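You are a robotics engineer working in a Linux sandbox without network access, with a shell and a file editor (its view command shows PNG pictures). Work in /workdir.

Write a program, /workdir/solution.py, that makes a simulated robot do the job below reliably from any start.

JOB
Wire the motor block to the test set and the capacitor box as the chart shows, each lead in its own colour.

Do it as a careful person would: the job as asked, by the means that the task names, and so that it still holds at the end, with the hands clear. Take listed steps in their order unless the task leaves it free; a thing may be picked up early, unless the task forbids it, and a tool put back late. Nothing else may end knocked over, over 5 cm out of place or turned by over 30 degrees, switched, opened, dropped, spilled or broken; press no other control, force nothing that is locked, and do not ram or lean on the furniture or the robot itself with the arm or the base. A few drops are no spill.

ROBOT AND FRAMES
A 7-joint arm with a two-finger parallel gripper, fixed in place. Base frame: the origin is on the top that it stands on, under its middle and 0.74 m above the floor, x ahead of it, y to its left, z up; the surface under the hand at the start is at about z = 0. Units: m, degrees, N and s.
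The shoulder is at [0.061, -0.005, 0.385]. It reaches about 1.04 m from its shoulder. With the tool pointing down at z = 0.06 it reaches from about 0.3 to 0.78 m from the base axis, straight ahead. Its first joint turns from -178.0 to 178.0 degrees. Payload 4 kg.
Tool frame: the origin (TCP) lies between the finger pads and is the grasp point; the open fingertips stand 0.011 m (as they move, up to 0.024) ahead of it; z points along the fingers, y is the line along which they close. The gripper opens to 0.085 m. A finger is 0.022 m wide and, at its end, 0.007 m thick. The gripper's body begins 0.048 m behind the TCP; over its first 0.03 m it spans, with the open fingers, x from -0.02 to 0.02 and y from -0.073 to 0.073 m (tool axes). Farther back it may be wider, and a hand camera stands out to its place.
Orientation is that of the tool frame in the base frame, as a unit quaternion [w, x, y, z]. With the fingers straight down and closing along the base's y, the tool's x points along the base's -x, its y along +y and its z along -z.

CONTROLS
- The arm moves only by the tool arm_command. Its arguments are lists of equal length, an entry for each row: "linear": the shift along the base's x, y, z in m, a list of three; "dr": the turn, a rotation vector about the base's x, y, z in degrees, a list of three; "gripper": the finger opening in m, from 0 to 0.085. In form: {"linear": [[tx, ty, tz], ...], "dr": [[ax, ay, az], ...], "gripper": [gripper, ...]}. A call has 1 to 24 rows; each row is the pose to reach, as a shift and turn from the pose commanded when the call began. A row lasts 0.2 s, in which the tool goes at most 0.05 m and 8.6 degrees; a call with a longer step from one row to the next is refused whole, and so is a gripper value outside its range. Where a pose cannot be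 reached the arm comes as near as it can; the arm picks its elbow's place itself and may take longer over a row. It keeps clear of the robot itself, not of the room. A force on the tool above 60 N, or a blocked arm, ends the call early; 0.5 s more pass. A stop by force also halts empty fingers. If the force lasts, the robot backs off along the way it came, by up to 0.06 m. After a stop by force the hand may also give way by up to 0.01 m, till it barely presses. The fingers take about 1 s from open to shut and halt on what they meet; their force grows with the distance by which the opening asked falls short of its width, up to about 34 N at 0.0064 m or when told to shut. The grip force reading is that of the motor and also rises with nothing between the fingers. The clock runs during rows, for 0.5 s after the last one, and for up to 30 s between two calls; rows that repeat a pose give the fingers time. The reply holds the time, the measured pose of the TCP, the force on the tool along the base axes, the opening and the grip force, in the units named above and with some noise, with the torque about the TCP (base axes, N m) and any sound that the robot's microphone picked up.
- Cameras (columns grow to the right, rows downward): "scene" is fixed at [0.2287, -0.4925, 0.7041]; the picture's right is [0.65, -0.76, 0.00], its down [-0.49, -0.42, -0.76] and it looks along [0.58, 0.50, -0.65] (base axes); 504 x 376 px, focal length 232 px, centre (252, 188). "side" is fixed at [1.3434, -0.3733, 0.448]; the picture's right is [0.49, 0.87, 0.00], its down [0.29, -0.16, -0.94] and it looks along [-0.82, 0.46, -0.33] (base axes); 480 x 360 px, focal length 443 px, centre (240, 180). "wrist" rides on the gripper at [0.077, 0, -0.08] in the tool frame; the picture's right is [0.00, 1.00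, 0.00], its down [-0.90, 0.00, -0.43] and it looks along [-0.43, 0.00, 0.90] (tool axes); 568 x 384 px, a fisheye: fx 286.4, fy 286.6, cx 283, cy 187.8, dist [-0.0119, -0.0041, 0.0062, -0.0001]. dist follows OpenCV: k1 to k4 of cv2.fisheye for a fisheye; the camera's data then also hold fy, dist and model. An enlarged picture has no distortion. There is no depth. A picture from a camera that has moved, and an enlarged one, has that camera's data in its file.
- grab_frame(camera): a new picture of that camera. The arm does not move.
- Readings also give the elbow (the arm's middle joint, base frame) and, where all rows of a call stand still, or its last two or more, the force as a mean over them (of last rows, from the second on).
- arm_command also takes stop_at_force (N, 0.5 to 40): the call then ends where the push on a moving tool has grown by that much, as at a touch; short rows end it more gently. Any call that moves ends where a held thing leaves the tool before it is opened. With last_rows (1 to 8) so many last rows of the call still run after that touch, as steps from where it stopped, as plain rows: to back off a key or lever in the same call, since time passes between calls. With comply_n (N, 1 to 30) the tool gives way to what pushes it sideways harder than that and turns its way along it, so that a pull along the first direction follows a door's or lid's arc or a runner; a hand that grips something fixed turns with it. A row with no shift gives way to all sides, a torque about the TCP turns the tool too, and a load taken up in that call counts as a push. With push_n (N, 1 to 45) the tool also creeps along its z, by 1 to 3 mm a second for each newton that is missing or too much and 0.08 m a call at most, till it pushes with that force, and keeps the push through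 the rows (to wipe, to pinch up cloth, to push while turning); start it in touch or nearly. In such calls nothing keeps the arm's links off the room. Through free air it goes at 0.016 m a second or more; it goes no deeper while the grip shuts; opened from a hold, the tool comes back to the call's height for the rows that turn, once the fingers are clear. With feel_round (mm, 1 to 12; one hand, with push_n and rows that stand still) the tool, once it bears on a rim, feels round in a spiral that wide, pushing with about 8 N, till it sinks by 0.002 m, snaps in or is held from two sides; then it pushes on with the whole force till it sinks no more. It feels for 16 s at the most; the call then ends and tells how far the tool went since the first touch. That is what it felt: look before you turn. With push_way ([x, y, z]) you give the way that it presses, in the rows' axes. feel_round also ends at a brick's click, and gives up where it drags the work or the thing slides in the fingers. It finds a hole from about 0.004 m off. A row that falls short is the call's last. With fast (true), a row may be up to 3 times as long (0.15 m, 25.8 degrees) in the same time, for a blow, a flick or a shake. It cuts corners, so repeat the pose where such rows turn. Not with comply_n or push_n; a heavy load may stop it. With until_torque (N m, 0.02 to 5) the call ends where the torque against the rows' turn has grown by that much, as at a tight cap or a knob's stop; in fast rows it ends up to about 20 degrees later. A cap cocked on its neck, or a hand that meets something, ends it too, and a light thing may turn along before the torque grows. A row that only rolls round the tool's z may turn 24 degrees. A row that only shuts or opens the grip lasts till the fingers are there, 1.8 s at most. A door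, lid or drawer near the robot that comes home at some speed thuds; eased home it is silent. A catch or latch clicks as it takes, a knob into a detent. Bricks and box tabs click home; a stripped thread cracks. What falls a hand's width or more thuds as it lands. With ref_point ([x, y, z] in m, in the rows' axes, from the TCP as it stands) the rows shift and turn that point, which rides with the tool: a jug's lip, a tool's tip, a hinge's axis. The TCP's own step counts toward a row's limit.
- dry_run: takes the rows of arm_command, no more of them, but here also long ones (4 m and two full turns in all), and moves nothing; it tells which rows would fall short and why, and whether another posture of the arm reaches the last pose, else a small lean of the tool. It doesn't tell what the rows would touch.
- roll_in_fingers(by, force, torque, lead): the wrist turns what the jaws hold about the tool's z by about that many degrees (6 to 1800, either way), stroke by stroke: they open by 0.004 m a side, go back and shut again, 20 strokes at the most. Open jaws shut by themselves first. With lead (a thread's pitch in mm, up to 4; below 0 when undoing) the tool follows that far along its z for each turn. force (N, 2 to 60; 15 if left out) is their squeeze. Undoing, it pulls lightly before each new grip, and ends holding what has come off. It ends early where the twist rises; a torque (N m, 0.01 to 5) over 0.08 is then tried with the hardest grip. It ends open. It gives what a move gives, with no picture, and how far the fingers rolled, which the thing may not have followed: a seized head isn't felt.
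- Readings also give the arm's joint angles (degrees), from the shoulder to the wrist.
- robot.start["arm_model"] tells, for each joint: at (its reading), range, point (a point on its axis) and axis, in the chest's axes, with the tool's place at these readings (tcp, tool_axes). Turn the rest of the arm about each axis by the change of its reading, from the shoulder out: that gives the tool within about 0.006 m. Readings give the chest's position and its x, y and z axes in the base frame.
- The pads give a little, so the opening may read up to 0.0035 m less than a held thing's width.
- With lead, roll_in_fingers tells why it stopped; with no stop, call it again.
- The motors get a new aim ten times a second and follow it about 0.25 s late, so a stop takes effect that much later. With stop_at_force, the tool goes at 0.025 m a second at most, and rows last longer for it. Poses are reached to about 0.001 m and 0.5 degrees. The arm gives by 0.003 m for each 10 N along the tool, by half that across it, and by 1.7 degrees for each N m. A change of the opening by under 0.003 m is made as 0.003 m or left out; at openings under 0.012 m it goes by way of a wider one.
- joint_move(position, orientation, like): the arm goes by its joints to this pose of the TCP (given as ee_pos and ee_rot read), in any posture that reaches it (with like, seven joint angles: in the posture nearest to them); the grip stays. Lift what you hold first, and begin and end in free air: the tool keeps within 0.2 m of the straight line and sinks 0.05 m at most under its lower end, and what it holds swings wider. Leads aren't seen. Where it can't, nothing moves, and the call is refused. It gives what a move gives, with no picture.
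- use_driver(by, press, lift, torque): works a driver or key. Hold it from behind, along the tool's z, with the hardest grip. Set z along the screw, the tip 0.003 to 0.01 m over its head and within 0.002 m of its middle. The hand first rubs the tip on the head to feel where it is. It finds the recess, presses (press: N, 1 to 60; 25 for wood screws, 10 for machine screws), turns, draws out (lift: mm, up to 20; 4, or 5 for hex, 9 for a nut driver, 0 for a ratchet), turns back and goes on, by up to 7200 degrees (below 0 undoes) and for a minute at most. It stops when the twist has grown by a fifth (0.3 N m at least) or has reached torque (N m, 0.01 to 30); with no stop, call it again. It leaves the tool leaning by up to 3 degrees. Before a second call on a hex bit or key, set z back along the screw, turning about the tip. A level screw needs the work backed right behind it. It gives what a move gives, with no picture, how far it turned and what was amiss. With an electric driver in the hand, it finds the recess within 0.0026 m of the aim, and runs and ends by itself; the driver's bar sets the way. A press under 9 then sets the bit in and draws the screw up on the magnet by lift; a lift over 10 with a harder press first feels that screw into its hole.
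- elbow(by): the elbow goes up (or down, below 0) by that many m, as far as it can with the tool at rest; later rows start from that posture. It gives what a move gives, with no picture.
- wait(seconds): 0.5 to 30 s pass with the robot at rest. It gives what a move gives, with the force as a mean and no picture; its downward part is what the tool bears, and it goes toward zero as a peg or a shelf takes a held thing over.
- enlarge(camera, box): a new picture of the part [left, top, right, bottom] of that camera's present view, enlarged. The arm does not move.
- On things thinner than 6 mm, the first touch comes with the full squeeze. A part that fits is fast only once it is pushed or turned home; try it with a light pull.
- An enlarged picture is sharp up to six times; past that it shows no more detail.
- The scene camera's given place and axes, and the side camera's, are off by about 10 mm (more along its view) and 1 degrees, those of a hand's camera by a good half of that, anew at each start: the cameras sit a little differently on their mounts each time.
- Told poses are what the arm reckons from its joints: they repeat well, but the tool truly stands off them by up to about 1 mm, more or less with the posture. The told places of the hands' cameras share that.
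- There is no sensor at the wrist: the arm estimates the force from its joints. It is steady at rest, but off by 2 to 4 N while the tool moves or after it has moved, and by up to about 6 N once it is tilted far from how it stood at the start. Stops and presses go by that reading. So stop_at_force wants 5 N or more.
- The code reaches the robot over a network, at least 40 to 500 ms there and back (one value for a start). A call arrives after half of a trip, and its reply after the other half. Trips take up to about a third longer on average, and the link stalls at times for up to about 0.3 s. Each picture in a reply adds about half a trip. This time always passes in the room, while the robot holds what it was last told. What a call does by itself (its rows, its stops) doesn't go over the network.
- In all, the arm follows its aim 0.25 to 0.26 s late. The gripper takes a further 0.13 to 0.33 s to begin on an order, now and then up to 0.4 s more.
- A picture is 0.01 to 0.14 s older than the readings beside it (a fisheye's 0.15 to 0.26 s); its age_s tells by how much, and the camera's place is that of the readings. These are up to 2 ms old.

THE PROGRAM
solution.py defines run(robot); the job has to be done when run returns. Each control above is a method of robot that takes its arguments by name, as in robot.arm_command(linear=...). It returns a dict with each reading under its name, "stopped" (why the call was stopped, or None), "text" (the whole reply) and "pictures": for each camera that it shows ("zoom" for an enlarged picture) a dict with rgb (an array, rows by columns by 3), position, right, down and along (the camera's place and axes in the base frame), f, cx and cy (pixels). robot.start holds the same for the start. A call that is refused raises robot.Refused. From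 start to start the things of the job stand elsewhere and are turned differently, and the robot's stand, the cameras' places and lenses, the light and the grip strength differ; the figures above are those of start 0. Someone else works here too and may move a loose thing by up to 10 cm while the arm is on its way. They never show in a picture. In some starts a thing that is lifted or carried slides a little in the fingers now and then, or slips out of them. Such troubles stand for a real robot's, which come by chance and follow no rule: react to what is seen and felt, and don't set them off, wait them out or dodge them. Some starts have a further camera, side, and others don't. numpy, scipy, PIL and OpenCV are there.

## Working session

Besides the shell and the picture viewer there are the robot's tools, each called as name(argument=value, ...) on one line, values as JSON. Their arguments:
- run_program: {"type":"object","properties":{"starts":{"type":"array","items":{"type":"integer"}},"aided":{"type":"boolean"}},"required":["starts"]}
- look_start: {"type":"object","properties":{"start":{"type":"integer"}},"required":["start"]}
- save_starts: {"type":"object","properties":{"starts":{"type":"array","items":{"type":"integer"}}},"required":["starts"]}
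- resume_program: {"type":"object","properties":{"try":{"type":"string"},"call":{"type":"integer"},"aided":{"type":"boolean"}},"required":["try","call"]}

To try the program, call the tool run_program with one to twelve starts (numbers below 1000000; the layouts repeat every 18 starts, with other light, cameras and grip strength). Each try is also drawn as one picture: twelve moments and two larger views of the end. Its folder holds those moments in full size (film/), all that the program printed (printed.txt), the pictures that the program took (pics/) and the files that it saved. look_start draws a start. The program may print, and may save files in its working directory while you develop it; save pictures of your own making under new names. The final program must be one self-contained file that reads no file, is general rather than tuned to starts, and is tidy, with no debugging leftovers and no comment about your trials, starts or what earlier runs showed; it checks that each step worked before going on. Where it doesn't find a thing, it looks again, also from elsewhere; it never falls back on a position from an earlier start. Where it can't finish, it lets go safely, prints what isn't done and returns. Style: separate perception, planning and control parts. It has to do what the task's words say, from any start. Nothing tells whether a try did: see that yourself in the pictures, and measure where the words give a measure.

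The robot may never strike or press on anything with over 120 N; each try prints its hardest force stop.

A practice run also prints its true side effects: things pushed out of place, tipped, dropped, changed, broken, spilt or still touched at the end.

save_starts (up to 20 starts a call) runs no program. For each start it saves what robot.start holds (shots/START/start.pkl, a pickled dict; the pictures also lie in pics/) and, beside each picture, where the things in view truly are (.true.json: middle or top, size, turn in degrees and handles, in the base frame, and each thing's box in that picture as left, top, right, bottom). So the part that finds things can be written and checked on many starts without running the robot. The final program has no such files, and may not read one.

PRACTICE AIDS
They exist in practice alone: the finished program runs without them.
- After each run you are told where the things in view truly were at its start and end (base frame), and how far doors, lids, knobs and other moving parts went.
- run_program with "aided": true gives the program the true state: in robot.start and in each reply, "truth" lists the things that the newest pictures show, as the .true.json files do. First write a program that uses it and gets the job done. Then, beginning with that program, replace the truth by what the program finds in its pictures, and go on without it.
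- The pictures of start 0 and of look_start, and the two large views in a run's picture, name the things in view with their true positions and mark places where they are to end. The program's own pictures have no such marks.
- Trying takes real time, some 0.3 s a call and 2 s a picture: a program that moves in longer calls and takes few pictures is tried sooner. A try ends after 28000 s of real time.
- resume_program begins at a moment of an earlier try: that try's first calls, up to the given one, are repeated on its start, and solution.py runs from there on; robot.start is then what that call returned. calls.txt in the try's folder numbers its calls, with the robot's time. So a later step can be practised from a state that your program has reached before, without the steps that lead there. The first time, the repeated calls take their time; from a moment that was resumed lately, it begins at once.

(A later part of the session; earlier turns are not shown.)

run_program(starts=[1,2,4,5,6,9,10,11,12,14,15,16], aided=true)

```text
start 1: the program ran to its end; ended at 66 s after 52 calls; force stops 0; side effects: none; picture: runs/008_start1/film.png
truly, at the start (base frame, m): red test lead middle [0.416, 0.163, 0.003]; red test plug middle [0.672, 0.163, 0.007], turned 9.0 degrees; red test plug middle [0.16, 0.163, 0.007], turned -14.0 degrees; blue test lead middle [0.595, 0.075, 0.003]; blue test plug middle [0.848, 0.037, 0.007], turned -4.0 degrees; blue test plug middle [0.342, 0.11, 0.007], turned -7.0 degrees; yellow test lead middle [0.427, 0.038, 0.004]; yellow test plug middle [0.673, -0.029, 0.007], turned 98.0 degrees; yellow test plug middle [0.178, 0.092, 0.007], turned -74.0 degrees; brown test lead middle [0.52, 0.065, 0.005]; brown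 test plug middle [0.771, 0.075, 0.007], turned -9.0 degrees; brown test plug middle [0.266, 0.034, 0.007], turned -120.0 degrees; green test lead middle [0.45, 0.01, 0.003]; green test plug middle [0.705, 0.007, 0.007], turned 124.0 degrees; green test plug middle [0.195, 0.011, 0.007], turned -38.0 degrees
truly, at the end (base frame, m): red test lead middle [0.416, 0.163, 0.003]; red test plug middle [0.672, 0.163, 0.007], turned 9.0 degrees; red test plug middle [0.16, 0.163, 0.007], turned -14.0 degrees; blue test lead middle [0.595, 0.075, 0.003]; blue test plug middle [0.848, 0.037, 0.007], turned -4.0 degrees; blue test plug middle [0.342, 0.11, 0.007], turned -7.0 degrees; yellow test lead middle [0.427, 0.038, 0.004]; yellow test plug middle [0.673, -0.029, 0.007], turned 98.0 degrees; yellow test plug middle [0.178, 0.092, 0.007], turned -74.0 degrees; brown test lead middle [0.52, 0.065, 0.005]; brown test plug middle [0.771, 0.075, 0.007], turned -9.0 degrees; brown test plug middle [0.266, 0.034, 0.007], turned -120.0 degrees; green test lead middle [0.45, 0.01, 0.003]; green test plug middle [0.705, 0.007, 0.007], turned 124.0 degrees; green test plug middle [0.195, 0.011, 0.007], turned -38.0 degrees

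start 2: the program ran to its end; ended at 96 s after 56 calls; force stops 0; side effects: none; picture: runs/008_start2/film.png
truly, at the start (base frame, m): red test lead middle [0.437, 0.2, 0.003]; red test plug middle [0.693, 0.195, 0.007], turned 7.0 degrees; red test plug middle [0.181, 0.205, 0.007], turned -16.0 degrees; blue test lead middle [0.646, 0.067, 0.003]; blue test plug middle [0.901, 0.042, 0.007], turned -30.0 degrees; blue test plug middle [0.391, 0.092, 0.007], turned -11.0 degrees; yellow test lead middle [0.444, 0.133, 0.003]; yellow test plug middle [0.699, 0.147, 0.007], turned 9.0 degrees; yellow test plug middle [0.188, 0.119, 0.007], turned -13.0 degrees; brown test lead middle [0.557, 0.042, 0.003]; brown test plug middle [0.805, 0.098, 0.007], turned -153.0 degrees; brown test plug middle [0.302, 0.022, 0.007], turned -11.0 degrees; green test lead middle [0.426, 0.016, 0.003]; green test plug middle [0.682, 0.026, 0.007], turned 23.0 degrees; green test plug middle [0.176, 0.047, 0.007], turned -56.0 degrees
truly, at the end (base frame, m): red test lead middle [0.437, 0.2, 0.003]; red test plug middle [0.693, 0.195, 0.007], turned 7.0 degrees; red test plug middle [0.181, 0.205, 0.007], turned -16.0 degrees; blue test lead middle [0.646, 0.067, 0.003]; blue test plug middle [0.901, 0.042, 0.007], turned -30.0 degrees; blue test plug middle [0.391, 0.092, 0.007], turned -11.0 degrees; yellow test lead middle [0.444, 0.133, 0.003]; yellow test plug middle [0.699, 0.147, 0.007], turned 9.0 degrees; yellow test plug middle [0.188, 0.119, 0.007], turned -13.0 degrees; brown test lead middle [0.557, 0.042, 0.003]; brown test plug middle [0.805, 0.098, 0.007], turned -153.0 degrees; brown test plug middle [0.302, 0.022, 0.007], turned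 -11.0 degrees; green test lead middle [0.426, 0.016, 0.003]; green test plug middle [0.682, 0.026, 0.007], turned 23.0 degrees; green test plug middle [0.176, 0.047, 0.007], turned -56.0 degrees

start 4: the program ran to its end; ended at 64 s after 52 calls; force stops 0; side effects: none; picture: runs/008_start4/film.png
truly, at the start (base frame, m): red test lead middle [0.502, -0.055, 0.003]; red test plug middle [0.246, -0.071, 0.007], turned -165.0 degrees; red test plug middle [0.757, -0.036, 0.007], turned 170.0 degrees; blue test lead middle [0.393, -0.046, 0.003]; blue test plug middle [0.137, -0.061, 0.007], turned -172.0 degrees; blue test plug middle [0.648, -0.031, 0.007], turned 172.0 degrees; yellow test lead middle [0.598, 0.008, 0.003]; yellow test plug middle [0.342, -0.003, 0.007], turned -172.0 degrees; yellow test plug middle [0.854, 0.019, 0.007], turned 166.0 degrees; brown test lead middle [0.405, 0.094, 0.003]; brown test plug middle [0.149, 0.079, 0.007], turned -168.0 degrees; brown test plug middle [0.66, 0.11, 0.007], turned 170.0 degrees; green test lead middle [0.483, 0.117, 0.003]; green test plug middle [0.227, 0.114, 0.007], turned -139.0 degrees; green test plug middle [0.739, 0.119, 0.007], turned 93.0 degrees
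truly, at the end (base frame, m): red test lead middle [0.502, -0.055, 0.003]; red test plug middle [0.246, -0.071, 0.007], turned -165.0 degrees; red test plug middle [0.757, -0.036, 0.007], turned 170.0 degrees; blue test lead middle [0.393, -0.046, 0.003]; blue test plug middle [0.137, -0.061, 0.007], turned -172.0 degrees; blue test plug middle [0.648, -0.031, 0.007], turned 172.0 degrees; yellow test lead middle [0.598, 0.008, 0.003]; yellow test plug middle [0.342, -0.003, 0.007], turned -172.0 degrees; yellow test plug middle [0.854, 0.019, 0.007], turned 166.0 degrees; brown test lead middle [0.405, 0.094, 0.003]; brown test plug middle [0.149, 0.079, 0.007], turned -168.0 degrees; brown test plug middle [0.66, 0.11, 0.007], turned 170.0 degrees; green test lead middle [0.483, 0.117, 0.003]; green test plug middle [0.227, 0.114, 0.007], turned -139.0 degrees; green test plug middle [0.739, 0.119, 0.007], turned 93.0 degrees

start 5: the program ran to its end; ended at 90 s after 55 calls; force stops 0; side effects: none; picture: runs/008_start5/film.png
truly, at the start (base frame, m): red test lead middle [0.621, -0.035, 0.003]; red test plug middle [0.366, -0.062, 0.007], turned -166.0 degrees; red test plug middle [0.875, -0.009, 0.007], turned -179.0 degrees; blue test lead middle [0.475, -0.019, 0.003]; blue test plug middle [0.219, -0.029, 0.007], turned -174.0 degrees; blue test plug middle [0.73, 0.005, 0.007], turned -175.0 degrees; yellow test lead middle [0.598, 0.095, 0.004]; yellow test plug middle [0.346, 0.12, 0.007], turned 92.0 degrees; yellow test plug middle [0.853, 0.079, 0.007], turned 94.0 degrees; brown test lead middle [0.49, 0.081, 0.004]; brown test plug middle [0.238, 0.047, 0.007], turned 115.0 degrees; brown test plug middle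 [0.739, 0.125, 0.007], turned 19.0 degrees; green test lead middle [0.52, 0.078, 0.003]; green test plug middle [0.269, 0.089, 0.007], turned -108.0 degrees; green test plug middle [0.771, 0.073, 0.007], turned -127.0 degrees
truly, at the end (base frame, m): red test lead middle [0.621, -0.035, 0.003]; red test plug middle [0.366, -0.062, 0.007], turned -166.0 degrees; red test plug middle [0.875, -0.009, 0.007], turned -179.0 degrees; blue test lead middle [0.475, -0.019, 0.003]; blue test plug middle [0.219, -0.029, 0.007], turned -174.0 degrees; blue test plug middle [0.73, 0.005, 0.007], turned -175.0 degrees; yellow test lead middle [0.598, 0.095, 0.004]; yellow test plug middle [0.346, 0.12, 0.007], turned 92.0 degrees; yellow test plug middle [0.853, 0.079, 0.007], turned 94.0 degrees; brown test lead middle [0.49, 0.081, 0.004]; brown test plug middle [0.238, 0.047, 0.007], turned 115.0 degrees; brown test plug middle [0.739, 0.125, 0.007], turned 19.0 degrees; green test lead middle [0.52, 0.078, 0.003]; green test plug middle [0.269, 0.089, 0.007], turned -108.0 degrees; green test plug middle [0.771, 0.073, 0.007], turned -127.0 degrees; wiring chart middle [0.814, 0.409, 0.133], turned -6.0 degrees

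start 6: the program ran to its end; ended at 58 s after 52 calls; force stops 0; side effects: none; picture: runs/008_start6/film.png
truly, at the start (base frame, m): red test lead middle [0.611, -0.041, 0.004]; red test plug middle [0.361, -0.01, 0.007], turned -90.0 degrees; red test plug middle [0.863, -0.065, 0.007], turned 80.0 degrees; blue test lead middle [0.478, -0.048, 0.004]; blue test plug middle [0.225, -0.049, 0.007], turned 96.0 degrees; blue test plug middle [0.728, -0.036, 0.007], turned -81.0 degrees; yellow test lead middle [0.626, 0.129, 0.003]; yellow test plug middle [0.371, 0.145, 0.007], turned -177.0 degrees; yellow test plug middle [0.882, 0.113, 0.007], turned 160.0 degrees; brown test lead middle [0.49, 0.058, 0.004]; brown test plug middle [0.252, 0.133, 0.007], turned -32.0 degrees; brown test plug middle [0.742, 0.036, 0.007], turned 115.0 degrees; green test lead middle [0.412, 0.103, 0.003]; green test plug middle [0.164, 0.092, 0.007], turned 118.0 degrees; green test plug middle [0.664, 0.115, 0.007], turned 116.0 degrees
truly, at the end (base frame, m): red test lead middle [0.611, -0.041, 0.004]; red test plug middle [0.361, -0.01, 0.007], turned -90.0 degrees; red test plug middle [0.863, -0.065, 0.007], turned 80.0 degrees; blue test lead middle [0.478, -0.048, 0.004]; blue test plug middle [0.225, -0.049, 0.007], turned 96.0 degrees; blue test plug middle [0.728, -0.036, 0.007], turned -81.0 degrees; yellow test lead middle [0.626, 0.129, 0.003]; yellow test plug middle [0.371, 0.145, 0.007], turned -177.0 degrees; yellow test plug middle [0.882, 0.113, 0.007], turned 160.0 degrees; brown test lead middle [0.49, 0.058, 0.004]; brown test plug middle [0.252, 0.133, 0.007], turned -32.0 degrees; brown test plug middle [0.742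, 0.036, 0.007], turned 115.0 degrees; green test lead middle [0.412, 0.103, 0.003]; green test plug middle [0.164, 0.092, 0.007], turned 118.0 degrees; green test plug middle [0.664, 0.115, 0.007], turned 116.0 degrees

start 9: the program ran to its end; ended at 56 s after 51 calls; force stops 0; side effects: none; picture: runs/008_start9/film.png
truly, at the start (base frame, m): red test lead middle [0.393, 0.115, 0.003]; red test plug middle [0.649, 0.108, 0.007], turned 7.0 degrees; red test plug middle [0.137, 0.122, 0.007], turned -16.0 degrees; blue test lead middle [0.534, -0.05, 0.004]; blue test plug middle [0.789, -0.037, 0.007], turned 27.0 degrees; blue test plug middle [0.28, -0.067, 0.007], turned 73.0 degrees; yellow test lead middle [0.4, 0.065, 0.003]; yellow test plug middle [0.655, 0.045, 0.007], turned 1.0 degrees; yellow test plug middle [0.144, 0.084, 0.007], turned -21.0 degrees; brown test lead middle [0.549, 0.0, 0.003]; brown test plug middle [0.805, -0.001, 0.007], turned 20.0 degrees; brown test plug middle [0.293, -0.001, 0.007], turned -25.0 degrees; green test lead middle [0.389, -0.073, 0.004]; green test plug middle [0.643, -0.06, 0.007], turned 144.0 degrees; green test plug middle [0.135, -0.09, 0.007], turned -81.0 degrees
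truly, at the end (base frame, m): red test lead middle [0.393, 0.115, 0.003]; red test plug middle [0.649, 0.108, 0.007], turned 7.0 degrees; red test plug middle [0.137, 0.122, 0.007], turned -16.0 degrees; blue test lead middle [0.534, -0.05, 0.004]; blue test plug middle [0.789, -0.037, 0.007], turned 27.0 degrees; blue test plug middle [0.28, -0.067, 0.007], turned 73.0 degrees; yellow test lead middle [0.4, 0.065, 0.003]; yellow test plug middle [0.655, 0.045, 0.007], turned 1.0 degrees; yellow test plug middle [0.144, 0.084, 0.007], turned -21.0 degrees; brown test lead middle [0.549, 0.0, 0.003]; brown test plug middle [0.805, -0.001, 0.007], turned 20.0 degrees; brown test plug middle [0.293, -0.001, 0.007], turned -25.0 degrees; green test lead middle [0.389, -0.073, 0.004]; green test plug middle [0.643, -0.06, 0.007], turned 144.0 degrees; green test plug middle [0.135, -0.09, 0.007], turned -81.0 degrees

start 10: the program ran to its end; ended at 75 s after 60 calls; force stops 0; side effects: none; picture: runs/008_start10/film.png
truly, at the start (base frame, m): red test lead middle [0.43, -0.071, 0.003]; red test plug middle [0.174, -0.066, 0.007], turned -173.0 degrees; red test plug middle [0.686, -0.077, 0.007], turned 164.0 degrees; blue test lead middle [0.418, -0.02, 0.003]; blue test plug middle [0.162, -0.029, 0.007], turned -174.0 degrees; blue test plug middle [0.673, -0.011, 0.007], turned 175.0 degrees; yellow test lead middle [0.591, 0.038, 0.003]; yellow test plug middle [0.344, 0.01, 0.007], turned 105.0 degrees; yellow test plug middle [0.841, 0.059, 0.007], turned 129.0 degrees; brown test lead middle [0.399, 0.043, 0.004]; brown test plug middle [0.147, 0.034, 0.007], turned -93.0 degrees; brown test plug middle [0.649, 0.014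, 0.007], turned 0.0 degrees; green test lead middle [0.431, 0.07, 0.003]; green test plug middle [0.175, 0.069, 0.007], turned -155.0 degrees; green test plug middle [0.687, 0.072, 0.007], turned 156.0 degrees
truly, at the end (base frame, m): red test lead middle [0.43, -0.071, 0.003]; red test plug middle [0.174, -0.066, 0.007], turned -173.0 degrees; red test plug middle [0.686, -0.077, 0.007], turned 164.0 degrees; blue test lead middle [0.418, -0.02, 0.003]; blue test plug middle [0.162, -0.029, 0.007], turned -174.0 degrees; blue test plug middle [0.673, -0.011, 0.007], turned 175.0 degrees; yellow test lead middle [0.591, 0.038, 0.003]; yellow test plug middle [0.344, 0.01, 0.007], turned 105.0 degrees; yellow test plug middle [0.841, 0.059, 0.007], turned 129.0 degrees; brown test lead middle [0.399, 0.043, 0.004]; brown test plug middle [0.147, 0.034, 0.007], turned -93.0 degrees; brown test plug middle [0.649, 0.014, 0.007], turned 0.0 degrees; green test lead middle [0.431, 0.07, 0.003]; green test plug middle [0.175, 0.069, 0.007], turned -155.0 degrees; green test plug middle [0.687, 0.072, 0.007], turned 156.0 degrees; wiring chart middle [0.827, 0.346, 0.133], turned -9.0 degrees

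start 11: the program ran to its end; ended at 73 s after 52 calls; force stops 0; side effects: none; picture: runs/008_start11/film.png
truly, at the start (base frame, m): red test lead middle [0.466, 0.124, 0.003]; red test plug middle [0.722, 0.121, 0.007], turned 8.0 degrees; red test plug middle [0.21, 0.127, 0.007], turned -15.0 degrees; blue test lead middle [0.616, 0.074, 0.003]; blue test plug middle [0.872, 0.072, 0.007], turned 4.0 degrees; blue test plug middle [0.36, 0.075, 0.007], turned -8.0 degrees; yellow test lead middle [0.459, 0.056, 0.003]; yellow test plug middle [0.714, 0.037, 0.007], turned 1.0 degrees; yellow test plug middle [0.203, 0.075, 0.007], turned -21.0 degrees; brown test lead middle [0.568, -0.063, 0.003]; brown test plug middle [0.824, -0.065, 0.007], turned 36.0 degrees; brown test plug middle [0.312, -0.062, 0.007], turned -43.0 degrees; green test lead middle [0.408, -0.018, 0.003]; green test plug middle [0.657, -0.077, 0.007], turned 167.0 degrees; green test plug middle [0.157, 0.035, 0.007], turned -25.0 degrees
truly, at the end (base frame, m): red test lead middle [0.466, 0.124, 0.003]; red test plug middle [0.722, 0.121, 0.007], turned 8.0 degrees; red test plug middle [0.21, 0.127, 0.007], turned -15.0 degrees; blue test lead middle [0.616, 0.074, 0.003]; blue test plug middle [0.872, 0.072, 0.007], turned 4.0 degrees; blue test plug middle [0.36, 0.075, 0.007], turned -8.0 degrees; yellow test lead middle [0.459, 0.056, 0.003]; yellow test plug middle [0.714, 0.037, 0.007], turned 1.0 degrees; yellow test plug middle [0.203, 0.075, 0.007], turned -21.0 degrees; brown test lead middle [0.568, -0.063, 0.003]; brown test plug middle [0.824, -0.065, 0.007], turned 36.0 degrees; brown test plug middle [0.312, -0.062, 0.007],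 turned -43.0 degrees; green test lead middle [0.408, -0.018, 0.003]; green test plug middle [0.657, -0.077, 0.007], turned 167.0 degrees; green test plug middle [0.157, 0.035, 0.007], turned -25.0 degrees

start 12: the program ran to its end; ended at 63 s after 52 calls; force stops 0; side effects: none; picture: runs/008_start12/film.png
truly, at the start (base frame, m): red test lead middle [0.558, -0.04, 0.003]; red test plug middle [0.302, -0.047, 0.007], turned -170.0 degrees; red test plug middle [0.814, -0.033, 0.007], turned 167.0 degrees; blue test lead middle [0.456, -0.075, 0.003]; blue test plug middle [0.2, -0.07, 0.007], turned -177.0 degrees; blue test plug middle [0.712, -0.079, 0.007], turned 172.0 degrees; yellow test lead middle [0.595, 0.081, 0.003]; yellow test plug middle [0.34, 0.106, 0.007], turned -6.0 degrees; yellow test plug middle [0.85, 0.058, 0.007], turned 163.0 degrees; brown test lead middle [0.514, 0.124, 0.003]; brown test plug middle [0.258, 0.137, 0.007], turned -161.0 degrees; brown test plug middle [0.77, 0.113, 0.007], turned -168.0 degrees; green test lead middle [0.409, 0.09, 0.003]; green test plug middle [0.156, 0.049, 0.007], turned -144.0 degrees; green test plug middle [0.661, 0.134, 0.007], turned 11.0 degrees; wiring chart middle [0.818, 0.383, 0.133], turned 13.0 degrees
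truly, at the end (base frame, m): red test lead middle [0.558, -0.04, 0.003]; red test plug middle [0.302, -0.047, 0.007], turned -170.0 degrees; red test plug middle [0.814, -0.033, 0.007], turned 167.0 degrees; blue test lead middle [0.456, -0.075, 0.003]; blue test plug middle [0.2, -0.07, 0.007], turned -177.0 degrees; blue test plug middle [0.712, -0.079, 0.007], turned 172.0 degrees; yellow test lead middle [0.595, 0.081, 0.003]; yellow test plug middle [0.34, 0.106, 0.007], turned -6.0 degrees; yellow test plug middle [0.85, 0.058, 0.007], turned 163.0 degrees; brown test lead middle [0.514, 0.124, 0.003]; brown test plug middle [0.258, 0.137, 0.007], turned -161.0 degrees; brown test plug middle [0.77, 0.113, 0.007], turned -168.0 degrees; green test lead middle [0.409, 0.09, 0.003]; green test plug middle [0.156, 0.049, 0.007], turned -144.0 degrees; green test plug middle [0.661, 0.134, 0.007], turned 11.0 degrees

start 14: the program ran to its end; ended at 71 s after 56 calls; force stops 0; side effects: none; picture: runs/008_start14/film.png
truly, at the start (base frame, m): red test lead middle [0.625, -0.036, 0.003]; red test plug middle [0.37, -0.01, 0.007], turned -177.0 degrees; red test plug middle [0.879, -0.062, 0.007], turned 160.0 degrees; blue test lead middle [0.431, 0.048, 0.005]; blue test plug middle [0.18, 0.009, 0.007], turned 62.0 degrees; blue test plug middle [0.68, 0.101, 0.007], turned -111.0 degrees; yellow test lead middle [0.568, 0.127, 0.003]; yellow test plug middle [0.312, 0.122, 0.007], turned -172.0 degrees; yellow test plug middle [0.824, 0.133, 0.007], turned 165.0 degrees; brown test lead middle [0.54, 0.026, 0.003]; brown test plug middle [0.288, 0.053, 0.007], turned -93.0 degrees; brown test plug middle [0.795, 0.018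, 0.007], turned 66.0 degrees; green test lead middle [0.458, 0.067, 0.003]; green test plug middle [0.205, 0.07, 0.007], turned -51.0 degrees; green test plug middle [0.709, 0.049, 0.007], turned -178.0 degrees
truly, at the end (base frame, m): red test lead middle [0.625, -0.036, 0.003]; red test plug middle [0.37, -0.01, 0.007], turned -177.0 degrees; red test plug middle [0.879, -0.062, 0.007], turned 160.0 degrees; blue test lead middle [0.431, 0.048, 0.005]; blue test plug middle [0.18, 0.009, 0.007], turned 62.0 degrees; blue test plug middle [0.68, 0.101, 0.007], turned -111.0 degrees; yellow test lead middle [0.568, 0.127, 0.003]; yellow test plug middle [0.312, 0.122, 0.007], turned -172.0 degrees; yellow test plug middle [0.824, 0.133, 0.007], turned 165.0 degrees; brown test lead middle [0.54, 0.026, 0.003]; brown test plug middle [0.288, 0.053, 0.007], turned -93.0 degrees; brown test plug middle [0.795, 0.018, 0.007], turned 66.0 degrees; green test lead middle [0.458, 0.067, 0.003]; green test plug middle [0.205, 0.07, 0.007], turned -51.0 degrees; green test plug middle [0.709, 0.049, 0.007], turned -178.0 degrees; wiring chart middle [0.829, 0.356, 0.133], turned -2.0 degrees

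start 15: the program ran to its end; ended at 84 s after 56 calls; force stops 0; side effects: none; picture: runs/008_start15/film.png
truly, at the start (base frame, m): red test lead middle [0.652, -0.043, 0.003]; red test plug middle [0.397, -0.075, 0.007], turned -164.0 degrees; red test plug middle [0.905, -0.012, 0.007], turned 173.0 degrees; blue test lead middle [0.529, 0.079, 0.004]; blue test plug middle [0.278, 0.122, 0.007], turned -6.0 degrees; blue test plug middle [0.782, 0.054, 0.007], turned 173.0 degrees; yellow test lead middle [0.647, 0.032, 0.003]; yellow test plug middle [0.392, 0.02, 0.007], turned -171.0 degrees; yellow test plug middle [0.902, 0.052, 0.007], turned 173.0 degrees; brown test lead middle [0.456, 0.039, 0.003]; brown test plug middle [0.2, 0.031, 0.007], turned -160.0 degrees; brown test plug middle [0.712, 0.049, 0.007], turned 171.0 degrees; green test lead middle [0.433, 0.094, 0.003]; green test plug middle [0.182, 0.081, 0.007], turned 143.0 degrees; green test plug middle [0.686, 0.101, 0.007], turned 100.0 degrees
truly, at the end (base frame, m): red test lead middle [0.652, -0.043, 0.003]; red test plug middle [0.397, -0.075, 0.007], turned -164.0 degrees; red test plug middle [0.905, -0.012, 0.007], turned 173.0 degrees; blue test lead middle [0.529, 0.079, 0.004]; blue test plug middle [0.278, 0.122, 0.007], turned -6.0 degrees; blue test plug middle [0.782, 0.054, 0.007], turned 173.0 degrees; yellow test lead middle [0.647, 0.032, 0.003]; yellow test plug middle [0.392, 0.02, 0.007], turned -171.0 degrees; yellow test plug middle [0.902, 0.052, 0.007], turned 173.0 degrees; brown test lead middle [0.456, 0.039, 0.003]; brown test plug middle [0.2, 0.031, 0.007], turned -160.0 degrees; brown test plug middle [0.712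, 0.049, 0.007], turned 171.0 degrees; green test lead middle [0.433, 0.094, 0.003]; green test plug middle [0.182, 0.081, 0.007], turned 143.0 degrees; green test plug middle [0.686, 0.101, 0.007], turned 100.0 degrees; wiring chart middle [0.815, 0.302, 0.133], turned -16.0 degrees

start 16: the program ran to its end; ended at 75 s after 56 calls; force stops 1, the hardest at 60 N; side effects: none; picture: runs/008_start16/film.png
truly, at the start (base frame, m): red test lead middle [0.41, 0.1, 0.005]; red test plug middle [0.659, 0.047, 0.02], turned -23.0 degrees; red test plug middle [0.156, 0.124, 0.007], turned 4.0 degrees; blue test lead middle [0.597, 0.09, 0.003]; blue test plug middle [0.85, 0.119, 0.007], turned 18.0 degrees; blue test plug middle [0.343, 0.061, 0.007], turned -3.0 degrees; yellow test lead middle [0.392, 0.051, 0.003]; yellow test plug middle [0.648, 0.052, 0.007], turned -18.0 degrees; yellow test plug middle [0.136, 0.053, 0.007], turned -12.0 degrees; brown test lead middle [0.584, -0.018, 0.003]; brown test plug middle [0.838, -0.05, 0.007], turned 24.0 degrees; brown test plug middle [0.332, 0.019, 0.007], turned -41.0 degrees; green test lead middle [0.522, -0.007, 0.004]; green test plug middle [0.775, 0.032, 0.007], turned -90.0 degrees; green test plug middle [0.271, -0.053, 0.007], turned 104.0 degrees; wiring chart middle [0.159, -0.295, 0.133], turned -178.0 degrees
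truly, at the end (base frame, m): red test lead middle [0.41, 0.1, 0.005]; red test plug middle [0.659, 0.047, 0.02], turned -23.0 degrees; red test plug middle [0.156, 0.124, 0.007], turned 4.0 degrees; blue test lead middle [0.597, 0.09, 0.003]; blue test plug middle [0.85, 0.119, 0.007], turned 18.0 degrees; blue test plug middle [0.343, 0.061, 0.007], turned -3.0 degrees; yellow test lead middle [0.392, 0.051, 0.003]; yellow test plug middle [0.648, 0.052, 0.007], turned -18.0 degrees; yellow test plug middle [0.136, 0.053, 0.007], turned -12.0 degrees; brown test lead middle [0.584, -0.018, 0.003]; brown test plug middle [0.838, -0.05, 0.007], turned 24.0 degrees; brown test plug middle [0.332, 0.019, 0.007], turned -41.0 degrees; green test lead middle [0.522, -0.007, 0.004]; green test plug middle [0.775, 0.032, 0.007], turned -90.0 degrees; green test plug middle [0.271, -0.053, 0.007], turned 104.0 degrees
```

```bash
cd /workdir; for d in runs/008*; do echo $d $(grep -c scout $d/log.txt) $(grep -c "out of reach" $d/log.txt) $(grep -c STOP $d/log.txt) $(grep adjust $d/log.txt | cut -c8-12,26-); grep -A3 adjust $d/log.txt | tail -1; done
```

```text
runs/008_start1 1 0 0 24.70 [ 0.0079 -0.0023 0.0085 -0.347 -0.7603 -0.2419] 99.67 0.0048 -0.0031 -0.0034 -0.3936 -0.0056 -0.4226]
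 [ 0.0448  0.0449  0.0451  0.0453  0.0448  0.0453  0.0458  0.0462  0.0445  0.045 ]]
runs/008_start10 1 0 0 12.37 [-0.0001 -0.0032 0.0101 -0.1864 0.299 0.6638] 56.83 0.001 -0.0078 -0.0011 -1.0459 0.0809 0.7671]
 [0.0448 0.0448 0.0448 0.0448 0.045  0.0449 0.0448 0.0446 0.045  0.0447]]
runs/008_start11 1 0 0 8.639[-0.0018 -0.0069 -0.0009 0.2857 0.3163 -0.1436] 18.47 [-0.0035 -0.0079 0.0049 0.0993 0.6325 -0.269 ]
 [ 0.0446  0.0448  0.045   0.0452  0.0449  0.0452  0.0455  0.0457  0.0453  0.0454]]
runs/008_start12 1 0 0 7.788[-0.0002 0.0037 0.0041 0.4878 -0.0154 0.333 ] 14.94 [ 0.0011 0.0033 -0.0148 0.3958 -0.2594 0.3797]
 [0.0457 0.0457 0.0457 0.0457 0.0452 0.0451 0.0451 0.045  0.0456 0.0455]]
runs/008_start14 1 0 0 19.17 [-0.0024 0.0041 0.0254 -0.3119 -0.5388 -0.3422]
 [0.0454 0.0455 0.0456 0.0457 0.0448 0.0448 0.0448 0.0448 0.0449 0.045 ]]
runs/008_start15 1 0 0 10.16 [ 0.0015 -0.0018 0.0104 -0.1161 -0.1478 0.5187] 33.40[-0.0009 -0.0029 -0.0009 -0.2913 0.2844 0.3933]
 [0.0453 0.0455 0.0458 0.0459 0.0448 0.0451 0.0453 0.0455 0.0453 0.0454]]
runs/008_start16 1 0 1 6.663[-0.0043 0.0066 0.0049 0.4889 -0.1061 -0.0342] 21.04 [-0.0052 0.0046 -0.0036 0.1583 0.0673 -0.0948]
 [ 0.0449  0.0451  0.0452  0.0454  0.045   0.0452  0.0453  0.0454  0.0452  0.0453]]
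runs/008_start2 1 0 0 10.15 [ 0.0045 0.0064 0.0109 0.2937 0.6219 -0.2305]
 [ 0.0448  0.0447  0.0447  0.0446  0.0443  0.0443  0.0443  0.0443  0.0444  0.0444]]
runs/008_start4 1 0 0 12.57 [ 0.005 -0.0016 0.0057 0.8416 -0.413 0.0992] 30.03 [ 0.004 -0.0034 0.0027 0.4793 -0.2339 0.0551]
 [0.0465 0.0466 0.0465 0.0466 0.0458 0.0458 0.0457 0.0457 0.0459 0.0457]]
runs/008_start5 1 0 0 9.446 0.0017 0.0064 -0.0008 0.2164 -0.0396 -0.1677] 18.50[ 0.0033 0.006 -0.0048 0.1053 -0.3408 -0.116 ]
 [0.0448 0.0448 0.0449 0.0449 0.0449 0.0449 0.0449 0.0448 0.0449 0.0449]]
runs/008_start6 1 0 0 18.48 [ 0.0027 -0.0097 0.0161 -0.1885 0.7846 -0.6719] 28.30[ 0.0046 -0.0106 0.0005 -0.252 0.4761 -0.5584]
 [0.0455 0.0455 0.0456 0.0456 0.0451 0.0451 0.0451 0.0451 0.0455 0.0454]]
runs/008_start9 1 0 0 28.22[ 0.0021 -0.0002 0.0104 0.1458 -0.1023 -0.1949] 55.44 [ 0.0026 -0.0032 -0.0039 -0.3413 -0.1065 -0.2249]
 [ 0.0427  0.0431  0.0436  0.0439  0.0445  0.0448  0.0449  0.045   0.0456  0.0456]]
```

```bash
cd /workdir && ls . src dev runs && wc -l src/* dev/*.py
```

```text
.:
dev
pics
runs
shots
solution.py
src
start0
tmp

dev:
base.py
dbg.py
e1.py
e2.py
e3.py
e4.py
e5.py
e6.py
lib.py
mont.py
t1.py
t2.py
t3.py
t4.py

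runs:
002_start0
003_start0
003_start13
003_start3
003_start8
004_start0
004_start3
004_start7
004_start8
005_start0
006_start0
007_start0
008_start1
008_start10
008_start11
008_start12
008_start14
008_start15
008_start16
008_start2
008_start4
008_start5
008_start6
008_start9

src:
10_geometry.py
20_sockets.py
50_arm.py
60_setup.py
  117 src/10_geometry.py
  133 src/20_sockets.py
  132 src/50_arm.py
   76 src/60_setup.py
   35 dev/base.py
   36 dev/dbg.py
   16 dev/e1.py
   21 dev/e2.py
   41 dev/e3.py
   39 dev/e4.py
   30 dev/e5.py
   30 dev/e6.py
    9 dev/lib.py
   19 dev/mont.py
   15 dev/t1.py
   24 dev/t2.py
   23 dev/t3.py
   14 dev/t4.py
  810 total
```

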